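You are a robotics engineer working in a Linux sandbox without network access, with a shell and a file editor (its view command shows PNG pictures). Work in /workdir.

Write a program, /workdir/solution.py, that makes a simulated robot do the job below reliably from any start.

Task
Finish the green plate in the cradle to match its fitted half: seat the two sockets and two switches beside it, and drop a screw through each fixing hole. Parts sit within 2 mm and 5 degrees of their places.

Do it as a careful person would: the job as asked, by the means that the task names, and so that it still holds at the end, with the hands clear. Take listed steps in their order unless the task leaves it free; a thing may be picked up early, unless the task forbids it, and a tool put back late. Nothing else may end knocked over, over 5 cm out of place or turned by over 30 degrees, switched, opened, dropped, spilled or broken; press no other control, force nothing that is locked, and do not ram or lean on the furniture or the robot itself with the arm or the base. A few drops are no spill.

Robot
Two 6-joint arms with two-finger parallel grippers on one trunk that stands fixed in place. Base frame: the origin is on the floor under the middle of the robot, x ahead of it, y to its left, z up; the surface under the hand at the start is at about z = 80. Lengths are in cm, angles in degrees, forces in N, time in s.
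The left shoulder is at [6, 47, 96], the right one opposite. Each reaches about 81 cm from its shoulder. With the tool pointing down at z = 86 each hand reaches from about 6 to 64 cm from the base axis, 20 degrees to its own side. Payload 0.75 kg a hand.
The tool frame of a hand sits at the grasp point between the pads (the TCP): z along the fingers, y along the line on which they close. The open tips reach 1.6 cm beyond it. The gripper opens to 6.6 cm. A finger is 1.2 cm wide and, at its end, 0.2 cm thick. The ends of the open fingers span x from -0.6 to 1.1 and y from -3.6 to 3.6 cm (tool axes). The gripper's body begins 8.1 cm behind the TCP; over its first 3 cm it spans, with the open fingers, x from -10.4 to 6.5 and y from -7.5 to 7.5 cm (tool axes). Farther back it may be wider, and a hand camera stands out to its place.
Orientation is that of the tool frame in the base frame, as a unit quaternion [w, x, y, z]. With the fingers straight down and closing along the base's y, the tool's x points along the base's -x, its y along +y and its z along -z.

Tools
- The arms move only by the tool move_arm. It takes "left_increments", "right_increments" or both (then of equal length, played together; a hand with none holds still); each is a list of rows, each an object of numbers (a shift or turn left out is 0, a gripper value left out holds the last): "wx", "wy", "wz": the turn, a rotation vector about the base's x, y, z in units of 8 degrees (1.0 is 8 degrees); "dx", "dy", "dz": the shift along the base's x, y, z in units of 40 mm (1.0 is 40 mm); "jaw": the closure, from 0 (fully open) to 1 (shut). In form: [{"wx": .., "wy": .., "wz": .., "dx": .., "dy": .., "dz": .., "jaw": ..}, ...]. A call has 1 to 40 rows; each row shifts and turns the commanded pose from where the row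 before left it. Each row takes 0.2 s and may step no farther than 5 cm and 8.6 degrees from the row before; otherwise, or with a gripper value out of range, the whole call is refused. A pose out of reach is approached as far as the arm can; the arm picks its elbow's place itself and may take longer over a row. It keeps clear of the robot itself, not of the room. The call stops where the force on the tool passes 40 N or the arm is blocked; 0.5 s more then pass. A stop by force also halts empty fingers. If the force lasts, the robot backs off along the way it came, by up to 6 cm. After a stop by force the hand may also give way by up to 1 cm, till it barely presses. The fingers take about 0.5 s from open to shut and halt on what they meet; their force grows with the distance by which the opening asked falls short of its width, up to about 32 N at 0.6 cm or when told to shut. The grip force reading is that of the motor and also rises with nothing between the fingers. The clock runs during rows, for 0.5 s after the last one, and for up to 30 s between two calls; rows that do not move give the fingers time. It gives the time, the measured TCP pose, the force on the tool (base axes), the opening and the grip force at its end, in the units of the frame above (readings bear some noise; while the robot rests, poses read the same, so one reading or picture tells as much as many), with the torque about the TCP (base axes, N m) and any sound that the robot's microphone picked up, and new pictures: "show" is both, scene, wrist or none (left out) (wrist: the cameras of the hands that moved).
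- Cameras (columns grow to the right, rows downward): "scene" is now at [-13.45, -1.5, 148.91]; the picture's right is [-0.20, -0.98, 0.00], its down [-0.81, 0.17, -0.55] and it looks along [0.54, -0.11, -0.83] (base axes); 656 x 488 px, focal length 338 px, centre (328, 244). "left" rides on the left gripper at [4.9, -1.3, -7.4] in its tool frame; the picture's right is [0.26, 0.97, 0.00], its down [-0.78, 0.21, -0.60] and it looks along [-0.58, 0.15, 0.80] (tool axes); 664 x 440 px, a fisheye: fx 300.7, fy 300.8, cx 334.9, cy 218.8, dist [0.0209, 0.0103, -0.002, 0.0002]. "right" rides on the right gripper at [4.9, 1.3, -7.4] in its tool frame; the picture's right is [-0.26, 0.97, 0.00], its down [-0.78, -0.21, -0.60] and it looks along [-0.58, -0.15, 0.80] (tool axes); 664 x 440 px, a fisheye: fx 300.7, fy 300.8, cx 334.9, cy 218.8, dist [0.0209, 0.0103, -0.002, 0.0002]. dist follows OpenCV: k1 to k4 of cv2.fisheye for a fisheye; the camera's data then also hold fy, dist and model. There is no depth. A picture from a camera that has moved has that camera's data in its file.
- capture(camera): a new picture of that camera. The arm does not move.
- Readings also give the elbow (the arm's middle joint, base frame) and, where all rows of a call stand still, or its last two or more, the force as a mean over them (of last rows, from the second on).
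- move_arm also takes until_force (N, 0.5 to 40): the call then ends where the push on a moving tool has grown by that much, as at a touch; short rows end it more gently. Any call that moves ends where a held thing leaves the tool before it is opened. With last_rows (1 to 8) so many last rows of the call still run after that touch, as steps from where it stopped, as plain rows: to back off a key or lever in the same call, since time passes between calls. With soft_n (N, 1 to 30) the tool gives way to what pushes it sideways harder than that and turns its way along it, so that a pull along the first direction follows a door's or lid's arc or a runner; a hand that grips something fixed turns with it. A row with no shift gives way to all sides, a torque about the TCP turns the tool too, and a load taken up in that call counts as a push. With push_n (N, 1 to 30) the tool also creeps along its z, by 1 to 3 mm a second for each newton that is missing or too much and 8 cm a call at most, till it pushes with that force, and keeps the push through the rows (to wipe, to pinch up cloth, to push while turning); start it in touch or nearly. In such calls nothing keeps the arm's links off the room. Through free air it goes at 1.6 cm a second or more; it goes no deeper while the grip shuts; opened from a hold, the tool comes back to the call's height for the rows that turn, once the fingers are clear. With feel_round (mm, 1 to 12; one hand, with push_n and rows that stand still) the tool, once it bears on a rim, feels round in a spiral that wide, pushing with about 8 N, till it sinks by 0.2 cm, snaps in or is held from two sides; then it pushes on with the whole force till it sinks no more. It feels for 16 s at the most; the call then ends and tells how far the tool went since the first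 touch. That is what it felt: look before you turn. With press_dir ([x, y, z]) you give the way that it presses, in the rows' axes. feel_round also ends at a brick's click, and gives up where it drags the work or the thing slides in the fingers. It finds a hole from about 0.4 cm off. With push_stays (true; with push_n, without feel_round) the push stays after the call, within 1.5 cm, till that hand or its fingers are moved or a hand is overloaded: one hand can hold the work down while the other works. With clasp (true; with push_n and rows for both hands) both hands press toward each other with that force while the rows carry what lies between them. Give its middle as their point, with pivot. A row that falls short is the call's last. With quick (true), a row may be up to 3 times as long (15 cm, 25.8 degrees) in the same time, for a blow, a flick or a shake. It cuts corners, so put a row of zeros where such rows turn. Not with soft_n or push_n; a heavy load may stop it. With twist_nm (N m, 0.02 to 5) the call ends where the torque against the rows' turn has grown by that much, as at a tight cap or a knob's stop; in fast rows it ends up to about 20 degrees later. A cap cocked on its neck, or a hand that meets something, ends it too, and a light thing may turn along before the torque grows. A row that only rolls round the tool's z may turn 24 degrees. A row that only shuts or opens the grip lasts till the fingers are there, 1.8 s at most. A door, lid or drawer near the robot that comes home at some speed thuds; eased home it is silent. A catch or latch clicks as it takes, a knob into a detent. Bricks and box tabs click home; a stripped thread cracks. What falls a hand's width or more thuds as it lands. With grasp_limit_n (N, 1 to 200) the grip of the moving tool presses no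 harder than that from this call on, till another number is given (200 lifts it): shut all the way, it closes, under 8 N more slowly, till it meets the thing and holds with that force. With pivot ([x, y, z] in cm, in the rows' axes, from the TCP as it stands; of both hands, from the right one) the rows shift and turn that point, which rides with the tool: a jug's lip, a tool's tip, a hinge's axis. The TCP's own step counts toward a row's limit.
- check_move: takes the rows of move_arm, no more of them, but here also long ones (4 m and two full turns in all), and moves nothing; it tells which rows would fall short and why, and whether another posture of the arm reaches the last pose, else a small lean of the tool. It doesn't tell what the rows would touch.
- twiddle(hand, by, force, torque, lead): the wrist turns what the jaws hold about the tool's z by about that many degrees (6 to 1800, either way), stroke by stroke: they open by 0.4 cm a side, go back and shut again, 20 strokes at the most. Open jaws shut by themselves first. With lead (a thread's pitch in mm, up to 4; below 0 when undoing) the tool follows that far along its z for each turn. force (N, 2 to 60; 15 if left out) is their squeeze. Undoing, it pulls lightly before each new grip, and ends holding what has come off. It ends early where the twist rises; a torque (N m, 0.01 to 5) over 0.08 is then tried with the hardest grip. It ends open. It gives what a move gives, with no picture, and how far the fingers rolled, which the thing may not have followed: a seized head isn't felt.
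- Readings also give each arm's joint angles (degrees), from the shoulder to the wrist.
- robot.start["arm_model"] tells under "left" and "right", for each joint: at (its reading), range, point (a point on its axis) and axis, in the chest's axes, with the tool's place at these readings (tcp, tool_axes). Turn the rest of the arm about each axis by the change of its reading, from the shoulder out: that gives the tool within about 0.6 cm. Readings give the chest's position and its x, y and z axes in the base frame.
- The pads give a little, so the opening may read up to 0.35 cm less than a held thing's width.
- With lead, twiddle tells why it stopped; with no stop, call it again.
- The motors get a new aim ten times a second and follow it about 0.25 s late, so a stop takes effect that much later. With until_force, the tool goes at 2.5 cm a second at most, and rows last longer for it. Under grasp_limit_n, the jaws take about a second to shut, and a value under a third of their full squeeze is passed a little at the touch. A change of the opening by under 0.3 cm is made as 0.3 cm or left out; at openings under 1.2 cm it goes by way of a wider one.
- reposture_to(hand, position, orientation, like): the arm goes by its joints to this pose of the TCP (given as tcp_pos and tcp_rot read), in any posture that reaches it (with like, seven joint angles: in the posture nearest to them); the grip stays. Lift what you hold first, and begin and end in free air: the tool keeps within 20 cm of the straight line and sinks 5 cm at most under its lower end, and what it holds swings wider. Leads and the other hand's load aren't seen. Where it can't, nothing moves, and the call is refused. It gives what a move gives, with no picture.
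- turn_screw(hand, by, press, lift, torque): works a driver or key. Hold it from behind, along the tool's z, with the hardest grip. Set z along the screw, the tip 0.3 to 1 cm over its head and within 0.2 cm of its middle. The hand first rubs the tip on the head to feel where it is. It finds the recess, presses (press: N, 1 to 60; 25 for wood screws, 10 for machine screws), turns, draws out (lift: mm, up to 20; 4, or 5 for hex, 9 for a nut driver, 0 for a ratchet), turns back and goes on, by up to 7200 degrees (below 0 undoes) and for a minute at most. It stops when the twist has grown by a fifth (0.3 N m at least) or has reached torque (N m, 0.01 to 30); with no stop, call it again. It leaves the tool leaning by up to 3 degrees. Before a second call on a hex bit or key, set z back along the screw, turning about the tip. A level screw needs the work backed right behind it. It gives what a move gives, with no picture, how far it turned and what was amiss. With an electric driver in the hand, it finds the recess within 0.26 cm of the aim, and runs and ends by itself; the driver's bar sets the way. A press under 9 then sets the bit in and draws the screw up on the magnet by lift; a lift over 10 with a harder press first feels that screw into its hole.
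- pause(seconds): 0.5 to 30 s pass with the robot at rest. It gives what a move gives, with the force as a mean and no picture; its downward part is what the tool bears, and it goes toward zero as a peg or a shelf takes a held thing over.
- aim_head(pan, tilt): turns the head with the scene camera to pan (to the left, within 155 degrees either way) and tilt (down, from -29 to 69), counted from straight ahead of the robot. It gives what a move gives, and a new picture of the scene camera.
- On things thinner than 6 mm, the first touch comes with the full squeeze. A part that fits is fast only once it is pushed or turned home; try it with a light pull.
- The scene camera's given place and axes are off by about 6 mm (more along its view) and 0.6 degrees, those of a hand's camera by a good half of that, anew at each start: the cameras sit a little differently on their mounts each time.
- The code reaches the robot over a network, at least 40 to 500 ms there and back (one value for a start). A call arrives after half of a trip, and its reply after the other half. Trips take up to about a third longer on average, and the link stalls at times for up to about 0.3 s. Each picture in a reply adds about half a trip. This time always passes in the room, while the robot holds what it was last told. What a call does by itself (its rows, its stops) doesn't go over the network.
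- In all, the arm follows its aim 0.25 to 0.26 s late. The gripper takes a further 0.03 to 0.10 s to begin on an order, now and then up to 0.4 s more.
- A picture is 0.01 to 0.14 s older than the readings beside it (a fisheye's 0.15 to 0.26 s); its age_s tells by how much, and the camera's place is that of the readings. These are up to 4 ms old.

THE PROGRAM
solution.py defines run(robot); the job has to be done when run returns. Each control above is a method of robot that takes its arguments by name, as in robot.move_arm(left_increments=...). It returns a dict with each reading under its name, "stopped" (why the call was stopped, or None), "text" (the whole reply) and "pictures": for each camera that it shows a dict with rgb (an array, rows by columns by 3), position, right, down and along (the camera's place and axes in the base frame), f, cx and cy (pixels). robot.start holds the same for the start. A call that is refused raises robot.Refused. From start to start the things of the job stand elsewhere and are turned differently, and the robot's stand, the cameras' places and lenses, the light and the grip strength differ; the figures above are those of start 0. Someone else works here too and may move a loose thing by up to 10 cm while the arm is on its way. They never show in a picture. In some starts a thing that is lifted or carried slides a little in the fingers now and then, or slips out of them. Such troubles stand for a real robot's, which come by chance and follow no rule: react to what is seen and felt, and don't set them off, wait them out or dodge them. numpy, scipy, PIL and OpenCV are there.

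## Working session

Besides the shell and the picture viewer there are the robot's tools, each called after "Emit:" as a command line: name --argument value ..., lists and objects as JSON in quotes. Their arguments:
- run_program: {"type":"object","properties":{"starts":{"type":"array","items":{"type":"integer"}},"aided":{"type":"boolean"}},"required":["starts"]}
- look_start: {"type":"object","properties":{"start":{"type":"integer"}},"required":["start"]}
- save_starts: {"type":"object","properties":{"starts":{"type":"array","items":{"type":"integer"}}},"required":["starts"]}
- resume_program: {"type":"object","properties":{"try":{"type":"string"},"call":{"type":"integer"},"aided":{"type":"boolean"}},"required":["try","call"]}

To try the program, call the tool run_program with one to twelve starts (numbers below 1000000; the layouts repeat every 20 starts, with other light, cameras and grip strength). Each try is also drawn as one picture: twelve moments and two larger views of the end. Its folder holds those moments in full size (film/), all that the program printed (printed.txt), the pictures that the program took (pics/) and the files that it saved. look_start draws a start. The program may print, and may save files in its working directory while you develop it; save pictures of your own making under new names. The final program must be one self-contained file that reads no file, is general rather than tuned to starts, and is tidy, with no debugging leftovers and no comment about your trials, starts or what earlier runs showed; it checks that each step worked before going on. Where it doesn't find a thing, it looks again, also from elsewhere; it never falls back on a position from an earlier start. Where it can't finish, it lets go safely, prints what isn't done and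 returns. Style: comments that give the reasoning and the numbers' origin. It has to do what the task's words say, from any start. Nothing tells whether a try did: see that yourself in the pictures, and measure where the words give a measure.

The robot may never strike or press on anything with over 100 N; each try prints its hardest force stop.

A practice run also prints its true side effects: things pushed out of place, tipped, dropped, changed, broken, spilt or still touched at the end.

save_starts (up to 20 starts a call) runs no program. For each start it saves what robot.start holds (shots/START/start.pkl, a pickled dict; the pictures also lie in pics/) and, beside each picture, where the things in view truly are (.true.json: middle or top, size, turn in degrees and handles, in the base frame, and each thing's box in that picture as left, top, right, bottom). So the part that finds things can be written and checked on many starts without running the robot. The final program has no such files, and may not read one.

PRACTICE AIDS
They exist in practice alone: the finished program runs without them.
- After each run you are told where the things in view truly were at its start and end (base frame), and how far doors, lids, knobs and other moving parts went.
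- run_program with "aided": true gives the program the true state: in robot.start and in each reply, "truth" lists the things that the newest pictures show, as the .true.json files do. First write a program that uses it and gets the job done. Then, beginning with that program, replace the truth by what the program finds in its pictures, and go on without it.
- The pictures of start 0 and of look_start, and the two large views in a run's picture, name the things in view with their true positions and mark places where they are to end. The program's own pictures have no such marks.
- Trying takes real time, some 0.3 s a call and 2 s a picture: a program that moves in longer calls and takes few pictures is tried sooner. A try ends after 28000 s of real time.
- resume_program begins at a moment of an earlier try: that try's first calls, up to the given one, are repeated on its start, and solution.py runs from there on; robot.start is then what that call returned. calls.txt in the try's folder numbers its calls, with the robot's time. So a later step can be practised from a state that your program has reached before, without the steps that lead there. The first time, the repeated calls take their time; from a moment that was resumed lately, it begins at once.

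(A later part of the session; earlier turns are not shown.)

```bash
cd /workdir && md5sum solution.py st/final_058.py && wc -l src/*.py && diff -r src st/src_058 | head -300
```

```text
fc5a71f6a1d0ccd7b759c468f8b09f5a  solution.py
fc5a71f6a1d0ccd7b759c468f8b09f5a  st/final_058.py
    18 src/a_head.py
   262 src/b_geom.py
   214 src/c_cloth.py
    87 src/d_edges.py
   235 src/e_models.py
    76 src/g_chain.py
   257 src/h_arm.py
   233 src/k_scene.py
   162 src/l_spot_parts.py
   373 src/m_parts.py
   197 src/p_spot_screws.py
   413 src/q_screws.py
    90 src/z_job.py
  2617 total
diff -r src/k_scene.py st/src_058/k_scene.py
33,35c33,34
<         """The height of the surface under each point. The cradle's ends count as level with the plate."""
<         local = apply(inv(self.plate), points)
<         on_ends = within(local, 0 * Z, *(2 * CRADLE[1, :2] - 0.2)) & (np.abs(local[..., 1]) > CRADLE_PIECES[3, 0, 1])
---
>         """The height of the surface under each point."""
>         on_plate = apply(inv(self.plate), points)
37c36
<         return np.select([within(local, 0 * Z, *(2 * ROW[1, :2])), within(local, 0 * Z, *PLATE_SIZE) | on_ends, on_block],
---
>         return np.select([within(on_plate, 0 * Z, *(2 * ROW[1, :2])), within(on_plate, 0 * Z, *PLATE_SIZE), on_block],
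223,224c222,223
<         """Close pictures of the half that is to be fitted, and of the cradle's end."""
<         views = [self.visit(self.right, apply(self.plate, (x, y, 0)), 14) for x, y in ((0, -4), (0, -10), (-1.5, -14))]
---
>         """Two close pictures of the half that is to be fitted."""
>         views = [self.visit(self.right, apply(self.plate, y * Y), 14) for y in (-4, -10)]
diff -r src/p_spot_screws.py st/src_058/p_spot_screws.py
113,114c113,114
<     """Screws that lie on the plate, its parts or the cradle. They are told by what has changed since the bare pictures,
<     taken from the same places: green or brown has turned to steel, or white has grown 0.03 warmer, which no shadow does."""
---
>     """Screws that lie on the plate or on its parts. They are told by the tint that has changed since the bare
>     pictures, taken from the same places: steel is warmer than the parts by 0.03, and a shadow is not."""
128,129c128
<         change = cv2.morphologyEx(ramp(change, 0.004, 0.016), cv2.MORPH_OPEN, disc(2))
<         view.gleam = np.where(grown(sample(before.steel, then) > 0.5, 1), change, view.steel)
---
>         view.gleam = cv2.morphologyEx(ramp(change, 0.004, 0.016), cv2.MORPH_OPEN, disc(2))
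133,135c132,134
<         found = find_lying(changes, apply(place.plate, -8 * Y), 8.7, level, range(0, 360, 10), 0.08, 0.4)
<         found = [focused(changes, screw) for screw in found if place.floor(screw.middle + circle(0.15)).max() >= PLATE_TOP]
<         strays += [screw for screw in found if max(place.floor(screw.head), PLATE_TOP) == level]
---
>         found = find_lying(changes, apply(place.plate, -7 * Y), 9, level, range(0, 360, 10), 0.08, 0.4)
>         strays += [focused(changes, screw) for screw in found
>                    if place.floor(screw.head) == level and place.floor(screw.middle + circle(0.2)).min() >= PLATE_TOP]
diff -r src/q_screws.py st/src_058/q_screws.py
78,80c78,79
<         covered = min(HOLES, key=to_stray)
<         if not self.open and to_stray(covered) <= 0.7:
<             self.open.append(covered)
---
>         if strays and not self.open:
>             self.open.append(min(HOLES, key=to_stray))
129,138d127
<     def end_grasps(self, screw, floor):
<         """The same for a screw that lies along the plate's rim, too near the parts for a finger to get between. It is
<         taken by its two ends, to be laid down elsewhere. The fingertips, 1 cm wide, just fit between parts and cradle."""
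<         plate = self.place.plate
<         side = apply(plate, np.clip(apply(inv(plate), screw.middle), *ROW) * (1, 1, 0))
<         out = (screw.middle - side) * (1, 1, 0)
<         if abs(floor - PLATE_TOP) < 0.1 and 0.01 < np.linalg.norm(out) < 1.25 and abs(unit(out) @ screw.axis) < 0.6:
<             for yaw, gap in itertools.product((0, 180), (0.62, 0.7)):
<                 yield 1000 * (gap - 0.7), 3.0, [pose(aimed(bearing(out) + yaw), side + gap * unit(out) + 0.06 * Z)]
< 
172c161
<                    for ways in (self.grasps, self.end_grasps, self.sweeps) for cost, opening, path in ways(screw, floor)]
---
>                    for cost, opening, path in (*self.grasps(screw, floor), *self.sweeps(screw, floor))]
```

```bash
cd /workdir && cat src/q_screws.py
```

```text
# ---------------------------------------------------------------- the screws

class ScrewWork:
    """Drops the screws in, with the right hand. A screw is held by its head, where it can
    pivot about the closing line under a push of 1 to 2 N at its tip."""
    SLANT = 20                   # degrees toward the camera at which the tip shows clear of the fingers
    CARRY = FACE + 3.0           # the fingertips' height on the way
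    ASIDE = (0.1, 0.3, -0.25, 0.4, -0.42)        # where a screw may be across the fingertips, which are 1 cm wide

    def __init__(self, place):
        self.place, self.arm = place, place.right
        self.open = list(HOLES)
        self.held = None                     # the screw that is held, in the hand frame
        self.lost = None                     # where a screw was missed, fell or was laid down
        self.missed = []                     # for each pick that brought no screw: the place, and whether it was a sweep
        self.fresh = []                      # the screws that have had a close look since the last pick
        self.bare = []                       # pictures of the seated parts, from before the first screw
        self.searches = 0

    @property
    def least(self):
        """The score from which a match counts; it sinks when the table has to be searched again."""
        return 0.35 - 0.025 * min(self.searches, 3)

    def spot(self, views):
        place = self.place
        place.screws = spot_screws(views, place, apply(place.plate, (-1, -21, 0)), 28, self.least)
        print("screws", [(round(float(s.score), 2), int(s.lying), s.head.round(1).tolist()) for s in place.screws])  #DEV

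    def search(self):
        """Looks the table over anew, each time from other sides and a little farther."""
        place, views = self.place, []
        self.searches += 1
        spread = 1 + 0.15 * min(self.searches, 3)
        for x, y in place.ROUND:
            target = apply(place.plate, (x if x < 0 else x * spread + 3, (y + 15) * spread - 15, TABLE - PLATE_TOP))
            view = place.visit(self.arm, target, 18, (0, 50, -50)[self.searches % 3])
            if view is not None and view.located:
                views.append(view)
                place.cloth.add(view)
        self.spot(views)
        self.review()

    def inspect(self, spot, reach):
        """Notes anew the screws round a spot, seen from three sides, as a screw gleams only toward some."""
        place = self.place
        views = [place.visit(self.arm, spot, 15, swing, slant) for swing, slant in ((70, 12), (0, 0), (-70, 12))]
        views = [view for view in views if view is not None]
        found = spot_screws(views, place, spot, reach, self.least) if views else []
        found = [screw for screw in found if np.linalg.norm((screw.middle - spot)[:2]) < reach]
        place.screws = [screw for screw in place.screws if np.linalg.norm((screw.middle - spot)[:2]) >= reach] + found
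        print("inspect", place.robot.n, [(round(float(s.score), 2), int(s.lying), s.head.round(1).tolist()) for s in found])  #DEV
        self.fresh += found
        if box_distance(spot, place.plate, CRADLE) < 1.5:
            self.review()

    def review(self):
        """Looks at the plate anew: which holes are open, and whether a screw lies astray on it."""
        place, stuck = self.place, []
        views = place.plate_views()
        strays = find_strays(views, self.bare, place)
        place.screws = [screw for screw in place.screws if place.floor(screw.middle) < PLATE_TOP] + strays
        self.fresh += strays

        def to_stray(hole):
            at = apply(place.plate, (hole[1], hole[0][1], FLANGE))
            return min([box_distance(at, screw.T, screw.box) for screw in strays], default=9)
        for hole in HOLES:
            states = {hole_state(view, place.plate, *hole) for view in views} - {None}
            if states == {"empty"} and hole not in self.open:
                self.open.append(hole)
            elif states and "empty" not in states and to_stray(hole) > 0.7:
                self.open = [other for other in self.open if other != hole]
                stuck += [hole] * (states == {"stuck"})
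        # There is one screw for each hole, so a stray that is left over covers its own.
        covered = min(HOLES, key=to_stray)
        if not self.open and to_stray(covered) <= 0.7:
            self.open.append(covered)
        if strays or stuck: say(place.robot.n, "review", len(self.open), stuck, [(round(float(s.score), 2), apply(inv(place.plate), s.head).round(1).tolist()) for s in strays])  #DEV
        for hole in stuck:
            self.press_home(*hole)

    def under(self, screw):
        """The height of what a screw lies or stands on."""
        return round(screw.head[2] - HEAD_RADIUS, 2) if screw.lying else self.place.floor(screw.head)

    def misses(self, screw):
        return [swept for spot, swept in self.missed if np.linalg.norm(screw.middle - spot) < 0.6]

    def next_screw(self):
        """The best screw to take, or None: strays on the plate, then clear matches, and of those the standing
        ones, as they are in the way. A doubtful one that the fingers have missed twice waits for the next search."""
        place = self.place

        def rank(screw):
            return (screw.lying + len(self.misses(screw)) - screw.head[2] / 10 - min(screw.score, 0.5) * 20
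                    - 5 * (place.floor(screw.middle) >= PLATE_TOP) - 0.5 * (screw in self.fresh))
        while self.open:
            screws = [screw for screw in place.screws if len(self.misses(screw)) < (6 if screw.score > 0.55 else 2) + self.searches]
            screw = min(screws, key=rank, default=None)
            if screw is None or screw in self.fresh or (screw.score > 0.62 and not screw.lying):
                return screw
            self.inspect(screw.middle, 3)
        return None

    def grasps(self, screw, floor):
        """The ways to take a screw by its head: cost, opening, and the hand's pose as a path of one.

        A standing screw is taken from any side and at the slant that suits the hole,
        a lying one across its length with the fingertips on the table.
        """
        outward = bearing(screw.head - self.arm.chain.shoulder)
        yaws = bearing(screw.axis) + np.array([0, 180]) if screw.lying else outward + np.arange(-150, 151, 15)
        for yaw, tilt, aside in itertools.product(yaws, range(-30, 31, 10), self.ASIDE):
            for variant in (0, 12, -12) if screw.lying else (0.55, 0.3):
                R = aimed(yaw, tilt)
                if screw.lying:
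                    R = turn(screw.axis, variant) @ R
                    T = kept_over(pose(R, screw.head - aside * R[:, 0] - Z), 0.4, floor + 0.06)
                    cost = 0.3 * angle(R.T @ screw.axis, turn(Y, self.SLANT) @ Z)
                else:
                    T = kept_over(pose(R, screw.head - R @ (aside, 0, -variant)), 0.4, floor + 0.18)
                    cost = abs(tilt + self.SLANT) + 15 * (tilt > 0) + abs(yaw - outward) / 15 + 60 * (0.55 - variant)
                cost += 200 * max(0.2 + apply(inv(T), screw.head)[2], 0) + 200 * max(abs(aside) - 0.2, 0)
                yield from ((cost, 1.6, [T]), (cost + 8, 1.25, [T]))

    def end_grasps(self, screw, floor):
        """The same for a screw that lies along the plate's rim, too near the parts for a finger to get between. It is
        taken by its two ends, to be laid down elsewhere. The fingertips, 1 cm wide, just fit between parts and cradle."""
        plate = self.place.plate
        side = apply(plate, np.clip(apply(inv(plate), screw.middle), *ROW) * (1, 1, 0))
        out = (screw.middle - side) * (1, 1, 0)
        if abs(floor - PLATE_TOP) < 0.1 and 0.01 < np.linalg.norm(out) < 1.25 and abs(unit(out) @ screw.axis) < 0.6:
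            for yaw, gap in itertools.product((0, 180), (0.62, 0.7)):
                yield 1000 * (gap - 0.7), 3.0, [pose(aimed(bearing(out) + yaw), side + gap * unit(out) + 0.06 * Z)]

    def sweeps(self, screw, floor):
        """The same for pushing a screw along a wall of block or cradle and away from it, to where the fingers have room.

        The inner face of the rear finger pushes, leaning back so as not to ride up on the screw. It meets the end
        that is nearer to the wall, which swings the other one outward. A fingertip that is pushed over the cloth
        away from the shoulder jams, so in that way it keeps 2 mm over it, and is less sure to catch the screw.
        """
        place = self.place
        fixtures = [(T, box) for T, box in ((place.block, BLOCK), (place.plate, CRADLE)) if T is not None]
        wall = min(fixtures, key=lambda fixture: box_distance(screw.head, *fixture))
        if box_distance(screw.head, *wall) > 2.5 or floor > TABLE:
            return
        near = min(screw.head, screw.tip, key=lambda end: box_distance(end, *wall))
        for first, bend in itertools.product(np.array([X, -X, Y, -Y]) @ wall[0][:3, :3].T, (0, 10, -10)):
            behind = (screw.middle - near) @ first
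            ways = np.array([turn(Z, bend * np.clip(k - 1, 0, 5)) @ first for k in range(13)])
            track = np.r_[near[:2], TABLE] + (behind - 2.5) * first + np.cumsum(ways, 0) + 1.5 * ways
            outward = (ways @ unit((near - self.arm.chain.shoulder) * (1, 1, 0))).max() > 0.3
            want = np.max([1.6 + 0.45 * (box_corners(T, box)[:, 2].max() - TABLE) - box_distance(track - ways, T, box)
                           for T, box in place.obstacles()] + [-3 * np.array(place.cloth.inland(track))], 0).clip(0)
            for side, tilt, aside in itertools.product((90, -90), range(-30, 31, 10), self.ASIDE):
                R = turn(Y, -10) @ aimed(side, tilt)
                path = [kept_over(pose(turn(Z, bearing(way)), at) @ pose(R, -aside * R[:, 0]), 3.0, floor + 0.06 + 0.35 * outward)
                        for way, at in zip(ways, track)]
                cost = (100 * (2 - screw.lying) + 70 * outward + abs(bend) - 40 * behind + abs(tilt) ** 2 / 40
                        + 200 * max(abs(aside) - 0.2, 0))
                yield from ((cost + count + 50 * want[count - 1], 3.0, path[:count]) for count in (4, 6, 8, 10, 13))

    def choose(self, screw):
        """The best grasp or sweep, with earlier misses and a want of room counted in.
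        Another lying screw (0.5 high) may be pushed aside if there is no better way."""
        place, floor, least, best = self.place, self.under(screw), np.inf, None
        options = [(cost + 80 * self.misses(screw).count(len(path) > 1), opening, path)
                   for ways in (self.grasps, self.end_grasps, self.sweeps) for cost, opening, path in ways(screw, floor)]
        for cost, opening, path in sorted(options, key=lambda option: option[0]):
            if cost > least:
                break
            room = place.clearance(path[0], opening, floor)
            cost += 150 * max(0.6 - room, 0) + 300 * max(0.25 - room, 0) + 200 * (room < 0.02)
            if (cost < least and all(place.clearance(T, opening, floor + 0.3 * (floor == TABLE)) > 0.02 for T in path)
                    and all(self.arm.posture(T) is not None for T in (shifted(path[0], 4 * Z), *path[::-3]))):
                least, best = cost, (opening, path)
        if best is None:
            self.missed.append((screw.middle, False))
            raise Trouble("the fingers have no room at a screw")
        print("grasp", screw.head.round(2), screw.lying, "cost", round(least), best[0], len(best[1]), "axis", (best[1][0][:3, :3].T @ screw.axis).round(2), "room", round(self.place.clearance(best[1][0], best[0], floor), 2))  #DEV
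        return best

    def straddle(self, screw, opening, path):
        """Brings the open fingers down round a screw and along the path, as a last close look sets it right."""
        place, arm = self.place, self.arm
        arm.set_jaw(3.0)
        arm.travel(shifted(path[0], max(2.2, FACE + 0.6 - path[0][2, 3]) * Z), self.CARRY)
        seen = seen_again(place.look(arm), screw, self.least - 0.1)
        if seen is None:
            raise Trouble("a screw is not where it was seen")
        print("  seen", round(float(seen.score), 2), (seen.head - screw.head).round(2))  #DEV
        start, *onward = (shifted(T, seen.head - screw.head) for T in path)
        # Beside a wall the fingers come down a little off it, and then go in along their edges.
        entry = max((shifted(start, by * unit(start[:3, 0] * (1, 1, 0))) for by in (0, 0.3, -0.3)),
                    key=lambda T: min(round(place.clearance(T, opening, self.under(screw)), 1), 0.3))
        arm.set_jaw(opening)
        arm.settle(shifted(entry, max(1.1, TABLE + 2.3 - start[2, 3]) * Z), (0.12, 0.12, 0.2), 0.5 * Z)
        if screw.lying or onward:
            # An aim 2 mm too low keeps the fingertips on the table with about 2 N.
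            arm.settle(shifted(entry, 0.3 * Z), (0.12, 0.12, 0.15), 0.5 * Z)
            arm.line(shifted(start, 0.2 * Z), shifted(start, -0.22 * Z), pace=0.15, free=False)
        else:
            arm.settle(start, (0.13, 0.1, 0.1), 0.3 * Z, 4)
        if onward:
            arm.line(*(shifted(T, -0.22 * Z) for T in (start, *onward)), pace=0.3, free=False)
        return seen

    def pick(self, screw):
        """Takes a screw by its head and tells so, or else gets it to where it can be taken next time."""
        arm = self.arm
        tight = self.under(screw) == BLOCK_TOP and not screw.lying and len(self.misses(screw)) % 2
        opening, path = self.choose(screw)
        self.missed.append((screw.middle, len(path) > 1))
        seen = self.straddle(screw, opening, path)
        if tight:
            self.rock()
        if tight or len(path) > 1:
            self.lost = path[-4:][0][:3, 3]
            arm.release(opening)
            return False
        arm.grip(0, grasp_limit_n=200)
        hand = inv(arm.hand)
        self.held = Screw(apply(hand, seen.head) * (1, 0, 1), unit(hand[:3, :3] @ screw.axis * (1, 0, 1)), 0)
        print("  gripped", arm.opening, apply(hand, seen.head).round(2))  #DEV
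        if arm.opening > 0.08:
            arm.holds = screw
            arm.line(shifted(arm.hand, 2.0 * Z), pace=0.3, free=False)
        if arm.opening <= 0.08:
            raise Trouble("the fingers missed a screw")
        if not self.holds_head():
            self.set_down()
            return False
        self.missed.pop()
        return True

    def rock(self):
        """Frees a screw that sits so tight in the block that the fingers slide off it. Pushed to and fro
        between loose fingers it works its way out; 2 cm of aim move the hand by 5 mm, with about 17 N."""
        arm, T = self.arm, self.arm.hand
        arm.grip(0.9)
        arm.line(*(shifted(T, 2.0 * (-1) ** k * T[:3, 1]) for k in range(10)), T, pace=0.2, free=False)

    def holds_head(self):
        """The pads give a little: a head reads 0.43, the shank under 0.2."""
        return 0.3 < self.arm.opening < 0.65

    def slant(self):
        return np.degrees(np.arctan2(self.held.axis[0], self.held.axis[2]))

    def hangs_well(self):
        """At less slant the head hides the tip; at more the picture does not tell the slant."""
        return -3 < self.slant() < 29

    def straighten(self):
        """Pivots the held screw to the right slant against a side of the block.

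        The hand tilts till the screw points down at the wood, and sets the tip on it. The head
        then swings up about the tip, so that this need not slide, while the hand tilts back.
        The swing is made for a screw that lies right across the fingers, and so suits any;
        where the wrist cannot turn that far, for one that is 20 degrees worse than this seems.
        """
        place, arm, head = self.place, self.arm, self.held.head
        way = np.sign(self.slant() - self.SLANT)
        options = []
        for out, along, start, worst in itertools.product((X, -X, Y, -Y), (0, 0.6, -0.6), (30, 40, 50, 58),
                                                          {90, min(way * self.slant() + 20, 90)}):
            if place.block is None:
                break
            tip = apply(place.block, (out + along * np.cross(Z, out)) * BLOCK[1] + SHANK_RADIUS * out - 0.65 * Z)
            out = place.block[:3, :3] @ out

            def at(off_plumb, slant, beyond):
                R = aimed(bearing(way * out), way * off_plumb - slant)
                return pose(R, tip + turn(np.cross(Z, out), off_plumb) @ Z * (SHANK - SHANK_RADIUS) - R @ head - beyond * out)
            # The arm gives way by 2 mm before the screw pivots; a little more at first keeps the tip from sliding up.
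            swing = [at(*stage) for stage in np.linspace((start, worst * way, 0.35), (12, self.SLANT, 0.2), 4)]
            path = [shifted(swing[0], 1.2 * out + 3 * Z), shifted(swing[0], out), *swing, shifted(swing[-1], out + 2.5 * Z)]
            near = min([np.linalg.norm((other.middle - tip - out)[:2]) for other in place.screws], default=9)
            if min(place.clearance(T, 0.5) for T in path) > 0.1:
                postures = [arm.posture(T) for T in path]
                if all(q is not None for q in postures):
                    strain = max(np.abs(q[3:] - (0, 1.2, 0)).sum() for q in postures)
                    options.append((strain + abs(along) + start / 20 + 6 * (worst < 90) + 10 * (near < 2.5), path))
        if not options:
            raise Trouble("there is no free side of the block to turn the screw against")
        path = min(options, key=lambda option: option[0])[1]
        print("  straighten from", round(self.slant()), "tilt", round(angle(path[2][:3, 2], -Z)), "at", apply(inv(place.block), path[2][:3, 3]).round(1), len(options))  #DEV
        arm.travel(path[0], self.CARRY)
        place.look(arm)
        arm.settle(path[1], (0.2, 0.3, 0.2), 0.5 * Z, 3)
        arm.line(*path[2:-1], pace=0.8, free=False)
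        arm.line(path[-1], free=False)
        self.held = Screw(head, turn(Y, self.SLANT) @ Z, 0)

    def plumb(self, tip):
        """The hand's pose at which the held screw hangs plumb with its tip there."""
        R = aimed(bearing(tip - self.arm.chain.shoulder), -self.slant())
        R = cv2.Rodrigues(np.cross(R @ self.held.axis, -Z))[0] @ R
        return pose(R, tip - R @ self.held.tip)

    def measure(self, slot):
        """Measures how the screw sits in the fingers: twice before the face of the nearer socket, once before the cloth."""
        place, arm, views = self.place, self.arm, []
        y = min((y for kind, y in SLOTS if kind == "socket"), key=lambda y: abs(y - slot[1]))
        for x, aside, distance in ((0.3, -0.45, 3.0), (0.3, 0.45, 1.8), (5.5, 0, 3.0)):
            backdrop = apply(place.plate, (x, y + aside, FLANGE))
            T = self.plumb(backdrop)
            T = shifted(T, distance * unit((T @ arm.mount)[:3, 3] - backdrop))
            if views or np.linalg.norm(T[:3, 3] - arm.hand[:3, 3]) < 7:
                arm.line(T)
            else:
                arm.travel(T, self.CARRY)
            if not self.holds_head():
                raise Trouble("the screw has slipped")
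            views.append(place.look(arm))
        before = self.held  #DEV
        self.held = fit_held_screw(views[:2], *unhidden(views[2:], (place.plate, ROW)), arm.mount, self.held)
        print("  held", self.place.robot.n, self.held.head.round(2), "slant", round(self.slant(), 1), "lean", round(57 * self.held.axis[1], 1), "score", round(self.held.score), "tip moved", (self.held.tip - before.tip).round(2))  #DEV

    def insert(self, slot, x):
        """Pecks at the hole till the tip goes in, and tells whether it did.

        The rounded tip draws the loose part under it from 1.2 mm off. Each push goes only 3 mm
        beyond where the tip is (2 N), so that a miss hardly pivots the screw.
        """
        place, arm = self.place, self.arm
        seat = place.plate @ pose(None, (0, slot[1], FLANGE))
        under = apply(seat, x * X)

        def tip():
            return apply(arm.hand, self.held.tip)
        arm.line(self.plumb(under + 1.3 * Z))
        view = place.look(arm)
        view.free = view.free * ~grown(hull_mask(view.lens, box_corners(inv(arm.mount) @ self.held.T, Screw.box)), 1)
        T, share, _ = fit_seated(view, slot[0], seat)
        target = apply(T if share > 0.4 else seat, x * X)
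        print("  hole", (target - under).round(2), round(share, 2))  #DEV
        drift = 0                            # of the first peck; the second one allows for it
        for _ in range(2):
            arm.settle(self.plumb(target + 0.35 * Z), (0.08, 0.07, 0.15), 0.4 * Z, 4)
            arm.line(self.plumb(target - 0.25 * Z - drift), pace=0.12, free=False)
            depth, gain, drift = FACE - tip()[2], 1, np.clip(tip() - target, -0.15, 0.15) * (1, 1, 0)
            print("  peck", self.place.robot.n, (tip() - target).round(2))  #DEV
            while 0.03 < depth < 0.75 and gain > 0.12:
                aim = under if depth > 0.2 else target
                arm.line(self.plumb(aim - min(depth + 0.33, 0.95) * Z), pace=0.12, free=False)
                depth, gain = FACE - tip()[2], FACE - tip()[2] - depth
                print("    on", (tip() - target).round(2))  #DEV
            if depth > 0.72:
                return True
            arm.line(shifted(arm.hand, (depth + 0.8) * Z), pace=0.3, free=False)
        return False

    def press_home(self, slot, x):
        """Taps a screw that has stuck on its way down with the shut fingers, by 2 N at a time."""
        arm = self.arm
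        head = apply(self.place.plate, (x, slot[1], FLANGE + 0.25))
        T = pose(aimed(bearing(head - arm.chain.shoulder)), head)
        arm.set_jaw(0)
        arm.travel(shifted(T, 2.2 * Z), self.CARRY)
        arm.settle(shifted(T, 1.5 * Z), (0.15, 0.08, 0.2), 0.5 * Z)
        for _ in range(6):
            height = arm.hand[2, 3] - head[2]
            if height > 0.15:
                arm.line(shifted(T, (height - 0.35) * Z), pace=0.12, free=False)
        arm.release(3.0, 2.5)

    def set_down(self):
        """Lays the held screw on a free spot, from which it can be taken anew."""
        place, arm = self.place, self.arm
        self.lost = place.free_spots(arm.holds, arm)[0]
        T = pose(aimed(bearing(self.lost - arm.chain.shoulder)), self.lost + 2.2 * Z)
        arm.travel(T, self.CARRY)
        arm.line(shifted(T, (TABLE + 0.15 - min(apply(T, self.held.tip)[2], T[2, 3])) * Z), pace=0.4, free=False)
        arm.release(3.0)

    def step(self):
        """Brings one screw into the next open hole, or does what has to come before that."""
        place, arm = self.place, self.arm
        self.bare = self.bare or place.plate_views()
        if self.lost is not None:
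            spot, self.lost = self.lost, None
            return self.inspect(np.r_[spot[:2], place.floor(spot)], 5)
        screw = self.next_screw()
        if screw is None:
            self.search()
            raise Trouble("no loose screw was in view")
        place.screws.remove(screw)
        self.lost, self.fresh = screw.middle, []
        if not self.pick(screw):
            return
        slot, x = self.open[0]
        for _ in range(6):
            if not self.hangs_well():
                self.straighten()
            self.measure(slot)
            if self.hangs_well() and self.insert(slot, x):
                break
        else:
            self.open.append(self.open.pop(0))
            self.set_down()
            self.review()
            raise Trouble("a screw does not go into its hole")
        arm.release(1.6, 2.5)
        self.lost = arm.hand[:3, 3]
        if hole_state(place.look(arm), place.plate, slot, x) != "filled":
            raise Trouble("a screw is not down in its hole")
        self.lost = None
        self.open.pop(0)
```

```bash
cd /workdir && cat src/z_job.py src/h_arm.py
```

```text
# ---------------------------------------------------------------- the job

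class Job:
    def __init__(self, robot):
        self.place = Workplace(robot)
        self.parts, self.screws = PartWork(self.place), ScrewWork(self.place)
        self.troubles = Trouble, robot.Refused
        self.surveyed = False

    def persist(self, step, left, allowed):
        """Repeats a step while something is left for it, unless it fails so often."""
        for _ in range(4 * allowed):
            if not left():
                return
            checkpoint(self)  #DEV
            try:
                step()
            except self.troubles as trouble:
                say(self.place.robot.n, str(trouble)[-75:])  #DEV
                self.free_hands()
                allowed -= 1
                if allowed == 0:
                    raise
                print(f"Trying again: {trouble}.")
        if left():
            raise Trouble("the work does not get on")

    def free_hands(self):
        """Sets down what a hand still holds, and lifts the hands clear."""
        for arm in (self.place.left, self.place.right):
            if isinstance(arm.holds, Part):
                self.parts.lost = arm.hand[:3, 3]
            elif arm.holds is not None:
                self.screws.lost = arm.hand[:3, 3]
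            if arm.opening < 0.1:
                arm.holds = None
            rise = PLATE_TOP + 3 - arm.hand[2, 3]
            if arm.holds is None and arm.jaw > 0.9:
                arm.release(arm.opening + 1.2, max(rise, 0.5))
            elif rise > 0:
                arm.line(shifted(arm.hand, rise * Z), pace=0.7, free=False)
            try:
                if isinstance(arm.holds, Part):
                    self.parts.set_down(arm, arm.holds)
                elif arm.holds is not None:
                    self.screws.set_down()
            except self.troubles as trouble:
                print(f"Letting go: {trouble}.")
                say(self.place.robot.n, "letting go", str(trouble)[-75:])  #DEV
                arm.release(arm.opening + 1.2)

    def survey(self):
        self.screws.spot(self.place.survey())
        self.surveyed = True

    def do(self):
        self.persist(self.survey, lambda: not self.surveyed, 3)
        self.persist(self.parts.step, lambda: self.place.empty, 10)
        for _ in range(3):
            self.persist(self.screws.step, lambda: self.screws.open, 12)
            self.screws.review()
            if not self.screws.open:
                return

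    def finish(self):
        """Takes the hands away and tells what is not done."""
        place = self.place
        for arm in (place.right, place.left):
            try:
                place.park(arm)
            except self.troubles as trouble:
                print(f"The {arm.side} hand stays where it is: {trouble}.")
        if place.empty or self.screws.open:
            kinds = [kind for kind, _ in place.empty]
            print(f"Not done: {kinds.count('socket')} socket(s), {kinds.count('switch')} switch(es), "
                  f"{len(self.screws.open)} screw(s).")
        else:
            print("All four parts are seated, with a screw in each fixing hole.")


def run(robot):
    job = Job(robot)
    try:
        job.do()
    except job.troubles as trouble:
        print(f"Giving up: {trouble}.")
        say("gave up", robot.n, trouble)  #DEV
    job.finish()


class Trouble(Exception):
    """A step did not work; the caller looks again and retries, or gives up."""


class Lag:
    """By how much the joints rest short of their command, learnt from every move (Kalman).

    Its five causes, six numbers each: the offset of the robot's aim from ours, sag under
    load, friction, the growth of friction with load, and a remainder that goes with the place.
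    """
    # Means and spreads are those of slow ramps of each joint in both ways (cm and degrees).
    FRICTION = np.radians([0.33, 0.3, 0.3, 0.1, 0.1, 0.3])
    GROWTH = np.radians([0, 0.004, 0.003, 0, 0, 0])
    SPREAD = np.r_[0.5, 0.5, 0.5, np.radians([1, 1, 1] + [0, 0.01, 0.02, 0.05, 0.05, 0] + [0.12] * 6
                                            + [0, 0.003, 0.003, 0.01, 0.01, 0] + [0.15] * 6)]
    DRIFT = np.r_[0.003, 0.003, 0.003, np.radians([0.03] * 3), np.zeros(24)]
    JERK = np.radians([0.1, 0.13, 0.16, 0.15, 0.15, 0.2])

    def __init__(self, chain):
        self.chain = chain
        self.causes = np.r_[np.zeros(12), self.FRICTION, self.GROWTH, np.zeros(6)]
        self.doubt = np.diag(self.SPREAD ** 2)

    def terms(self, q, way):
        load = self.chain.loads(q)
        weight = np.array([1, 1, 1, 20, 20, 20.0])
        J = self.chain.jacobian(q)[1] * weight[:, None]
        back = np.linalg.solve(J.T @ J + np.eye(6), J.T * weight)
        return np.hstack([back, np.diag(load), np.diag(way), np.diag(way * np.abs(load)), np.eye(6)])

    def command(self, q, way=np.zeros(6)):
        """The command at which the joints slide through q in this way (1, -1), or rest (0)."""
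        return q + self.terms(q, way) @ self.causes

    def learn(self, q, way, command, travelled):
        kept = np.r_[np.ones(24), np.full(6, np.exp(-travelled / 0.4))]
        self.causes = self.causes * kept
        self.doubt = self.doubt * np.outer(kept, kept) + np.diag(self.SPREAD ** 2 * (1 - kept ** 2) + self.DRIFT ** 2)
        H = self.terms(q, way)
        noise = self.JERK + (way == 0) * 2 * self.FRICTION
        gain = self.doubt @ H.T @ np.linalg.inv(H @ self.doubt @ H.T + np.diag(noise ** 2))
        self.causes = self.causes + gain @ (command - q - H @ self.causes)
        self.doubt = self.doubt - gain @ H @ self.doubt


class Arm:
    """One arm: where its hand truly is, and how to get it somewhere in spite of friction."""
    WIDE = 6.6
    # Corners of the gripper's body in the hand frame, from the robot's description.
    BODY = np.array([[x, y, -9.65] for x in (-10.7, 6.3) for y in (-7.5, 7.5)])

    def __init__(self, robot, side):
        self.robot, self.side = robot, side
        self.chain = Chain(robot.start, side)
        self.lag = Lag(self.chain)
        self.command = self.chain.rest.copy()
        self.jaw = 0.0
        self.holds = None
        self.take(robot.start)
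        picture = robot.start["pictures"][side]
        self.lens = Lens(picture)
        self.mount = inv(self.chain.forward(self.q)) @ View(picture, self.lens).read
        self.sightings = []                  # readings and true camera pose of located pictures
        self.errors = np.zeros(self.error_terms(self.q).shape[1])
        self.rest_error = np.zeros(6)

    def take(self, reply):
        """Notes a reply. The joints read to 0.1 degree only; the TCP's reading refines them."""
        q = np.radians(np.array(reply[self.side + "_joint angles"])[Chain.USED])
        w, *xyz = reply[self.side + "_tcp_rot"]
        hand = pose(Rotation.from_quat([*xyz, w]).as_matrix(), reply[self.side + "_tcp_pos"]) @ Chain.TIPS
        T, J = self.chain.jacobian(q)
        weight = np.array([150, 150, 150, 1700, 1700, 1700.0])
        A = np.vstack([J * weight[:, None], 2000 * np.eye(6)])
        self.q = q + np.linalg.lstsq(A, np.r_[between(T, hand) * weight, np.zeros(6)], rcond=None)[0]
        self.opening, self.force = reply[self.side + "_opening"], reply[self.side + "_force"]

    # ------------------------------------------------------------ true pose

    def error_terms(self, q):
        """How the hand's true pose departs from its reading, per usual amount of each
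        cause: joint zeros and scales, sag, the place of the base, the hand's own set."""
        T, J = self.chain.jacobian(q)
        base = np.vstack([motion_matrix((T[:3, 3] - self.chain.shoulder)[None])[0], np.eye(6)[3:]])
        return np.hstack([J * 0.05, J * np.sin(q) * 0.005, J * np.cos(q) * 0.005,
                          J * self.chain.loads(q) * 0.001, base * [1, 1, 0.3, 0.003, 0.003, 0.02],
                          np.kron(np.eye(2), T[:3, :3]) * [0.1, 0.1, 0.1, 0.01, 0.01, 0.01]])

    def note(self, q, camera):
        self.sightings.append((self.chain.forward(q), self.error_terms(q), camera))

    def learn(self):
        """Fits those causes to all located pictures (good to 0.2 mm and 0.1 degree). What is
        left in the newest is kept too, so that hand and target agree with that picture."""
        weight = np.array([50, 50, 50, 500, 500, 500.0])
        A = np.concatenate([terms * weight[:, None] for _, terms, _ in self.sightings])
        b = np.concatenate([between(read, camera @ inv(self.mount)) * weight
                            for read, _, camera in self.sightings])
        trust = np.ones(len(b))
        for _ in range(3):
            self.errors = np.linalg.solve(A.T * trust @ A + np.eye(A.shape[1]), A.T * trust @ b)
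            trust = 1 / (1 + ((b - A @ self.errors) / 3) ** 2)
        self.rest_error = (b - A @ self.errors)[-6:] / weight

    def error(self, q):
        return self.error_terms(q) @ self.errors + self.rest_error

    def hand_at(self, q):
        return nudged(self.chain.forward(q), self.error(q))

    @property
    def hand(self):
        return self.hand_at(self.q)

    def solve(self, goal, q):
        """The joints near q at which the hand truly has this pose, or None."""
        for _ in range(3):
            if q is not None:
                q = self.chain.inverse(nudged(goal, -self.error(q)), q)
        return q

    def stretch(self, goal):
        """How far the wrist, 21.5 behind the fingertips, would be from the shoulder; 61 at the most."""
        return np.linalg.norm(apply(goal, -21.5 * Z) - self.chain.shoulder)

    def posture(self, goal):
        """The joints for a pose that the arm takes with ease, else None: 8 degrees off the
        joints' ends, elbow and wrist bent, and the gripper's body off the arm's own foot."""
        q = self.solve(goal, self.chain.seed(goal))
        if q is None or min((q - self.chain.low).min(), (self.chain.high - q).min()) < np.radians(8):
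            return None
        near = apply(goal, np.vstack([self.BODY, self.BODY * [1, 0, 1], self.BODY * [0, 1, 1]])) - self.chain.shoulder
        if q[2] < np.radians(38) or q[4] < np.radians(18) or abs(q[3]) > 1.6 or np.hypot(*near.T[:2]).min() < 12:
            return None
        return q

    # ------------------------------------------------------------ moving

    def send(self, commands, **options):
        """Plays joint commands as rows. The robot keeps its aim to 0.01 cm, so the rows are
        differences of rounded places; else the roundings would add up."""
        tcp = [self.chain.forward(q) @ inv(Chain.TIPS) for q in [self.command] + commands]
        rows = []
        for A, B in zip(tcp, tcp[1:]):
            shift, spin = B[:3, 3].round(2) - A[:3, 3].round(2), np.degrees(between(A, B)[3:])
            parts = int(max(np.linalg.norm(shift) / 4.9, np.linalg.norm(spin) / 8.4)) + 1
            values = np.r_[shift / 4, spin / 8] / parts
            rows += [dict(zip(("dx", "dy", "dz", "wx", "wy", "wz"), values.tolist()), jaw=self.jaw)] * parts
        for k in range(0, len(rows), 40):
            reply = self.robot.move_arm(**{self.side + "_increments": rows[k:k + 40]}, **options)
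            self.take(reply)
            if reply["stopped"]:
                self.command = self.q.copy()
                self.lag.doubt[:6, :6] += np.diag(Lag.SPREAD[:6] ** 2)
                raise Trouble(f"the {self.side} arm {reply['stopped'].split(';')[0]}")
        self.command = commands[-1]

    def follow(self, path, free=True):
        """Takes the joints along a path. Each is commanded ahead by its friction while it
        moves and left without strain at the end, so that it does not creep. Only a move
        through free air tells of the lag; a joint that stayed stuck has at least the friction that held it."""
        path = np.array([self.q, *path])
        steps = np.diff(path, axis=0)
        ways = np.sign(steps) * (np.abs(steps) > 1e-6) * (np.ptp(path, axis=0) > np.radians(0.08))
        commands = [self.lag.command(q, way) for q, way in zip(path[1:], ways)]
        relaxed = self.lag.command(path[-1])
        self.send(commands + [commands[-1], relaxed])
        if free:
            run = np.zeros(6)
            for step in steps:
                run = np.where(step * run < 0, 0, run) + step
            run += self.q - path[-1]
            short = path[-1] - self.q
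            stuck = (np.abs(run) < np.radians(0.2)) & (np.abs(short) > np.radians(0.3))
            way = np.where(stuck, np.sign(short), np.sign(run) * (np.abs(run) > np.radians(0.2)))
            driven = np.where(way * ways[-1] > 0, commands[-1], relaxed)
            self.lag.learn(self.q, way, driven, np.abs(path[-1] - path[0]).max())

    def glide(self, postures, pace=3.0, free=True):
        """Passes through the postures at up to `pace` cm a row and eases into the last one:
        joints that arrive slowly come to rest nearest to where they should."""
        postures = np.array([self.q, *postures])
        poses = [self.chain.forward(q) for q in postures]
        moves = np.array([between(A, B) for A, B in zip(poses, poses[1:])])
        lengths = np.maximum(np.linalg.norm(moves[:, :3], axis=1), 25 * np.linalg.norm(moves[:, 3:], axis=1))
        marks = np.r_[0, np.cumsum(lengths + 1e-6)]
        stations, step = [0.0], 0.25
        while stations[-1] < marks[-1]:
            step = min(pace, 2 * step, max(0.4 * (marks[-1] - stations[-1]), 0.1))
            stations.append(stations[-1] + step)
        self.follow(np.transpose([np.interp(stations[1:], marks, joint) for joint in postures.T]), free)

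    def straight(self, goals, q):
        """Postures along straight lines from q through these poses."""
        postures, start = [], self.hand_at(q)
        for goal in goals:
            move = between(start, goal)
            count = int(np.linalg.norm(move * [1, 1, 1, 15, 15, 15]) / 1.5) + 1
            for k in range(count):
                q = self.solve(nudged(start, move * (k + 1) / count), q)
                if q is None:
                    raise Trouble(f"out of the {self.side} arm's reach")
                postures.append(q)
            start = goal
        return postures

    def line(self, *goals, pace=1.5, free=True):
        self.glide(self.straight(goals, self.q), pace, free)

    def settle(self, goal, tolerance, back, tries=6):
        """Goes to a pose till the fingertips are within the tolerance (hand axes) of it. A joint
        that has stopped does not start again by a hair, so every second try backs off first.
        In free air the upward force reads under 4 N; what a blocked arm has learnt is void."""
        lag = copy.copy(self.lag)
        for k in range(tries):
            self.line(*[shifted(goal, back)] * (k > 0 and k % 2 == 0), goal, pace=1.0)
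            error = apply(inv(goal), self.hand[:3, 3])
            print("   settle", k, error.round(2), self.force[2])  #DEV
            if (np.abs(error) < tolerance).all():
                return
            if self.force[2] > 7 and self.hand[2, 3] - goal[2, 3] > 0.25:
                self.lag = lag
                raise Trouble(f"the {self.side} hand has met something")

    def travel(self, goal, floor):
        """Goes to a pose: up till the fingertips are at the floor height, across by the
        joints with the gripper's body over that height too, and down."""
        end = self.posture(goal)
        if end is None:
            raise Trouble(f"out of the {self.side} arm's reach")

        def lifted(T):
            lowest = min(apply(T, [3.3 * Y, -3.3 * Y])[:, 2].min(), apply(T, self.BODY)[:, 2].min())
            return shifted(T, Z * max(0, floor - lowest))
        up, down = self.straight([lifted(self.hand)], self.q), self.straight([lifted(goal)], end)[::-1]
        across = []
        for q in np.linspace(up[-1], down[0], int(np.abs(up[-1] - down[0]).max() / 0.1) + 2)[1:-1]:
            raised = self.solve(lifted(self.hand_at(q)), q)
            across.append(q if raised is None else raised)
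        self.glide(up + across + down + [end])

    def set_jaw(self, opening):
        """The fingers take this opening during the next move."""
        self.jaw = float(np.clip(1 - opening / self.WIDE, 0, 1))

    def grip(self, opening, rows=3, **options):
        self.set_jaw(opening)
        self.send([self.command] * rows, **options)

    def release(self, opening, rise=4):
        """Lets go without strain in the arm, which would else jump, and lifts the hand."""
        self.follow([self.q], free=False)
        self.grip(opening)
        self.holds = None
        self.line(shifted(self.hand, rise * Z))
```

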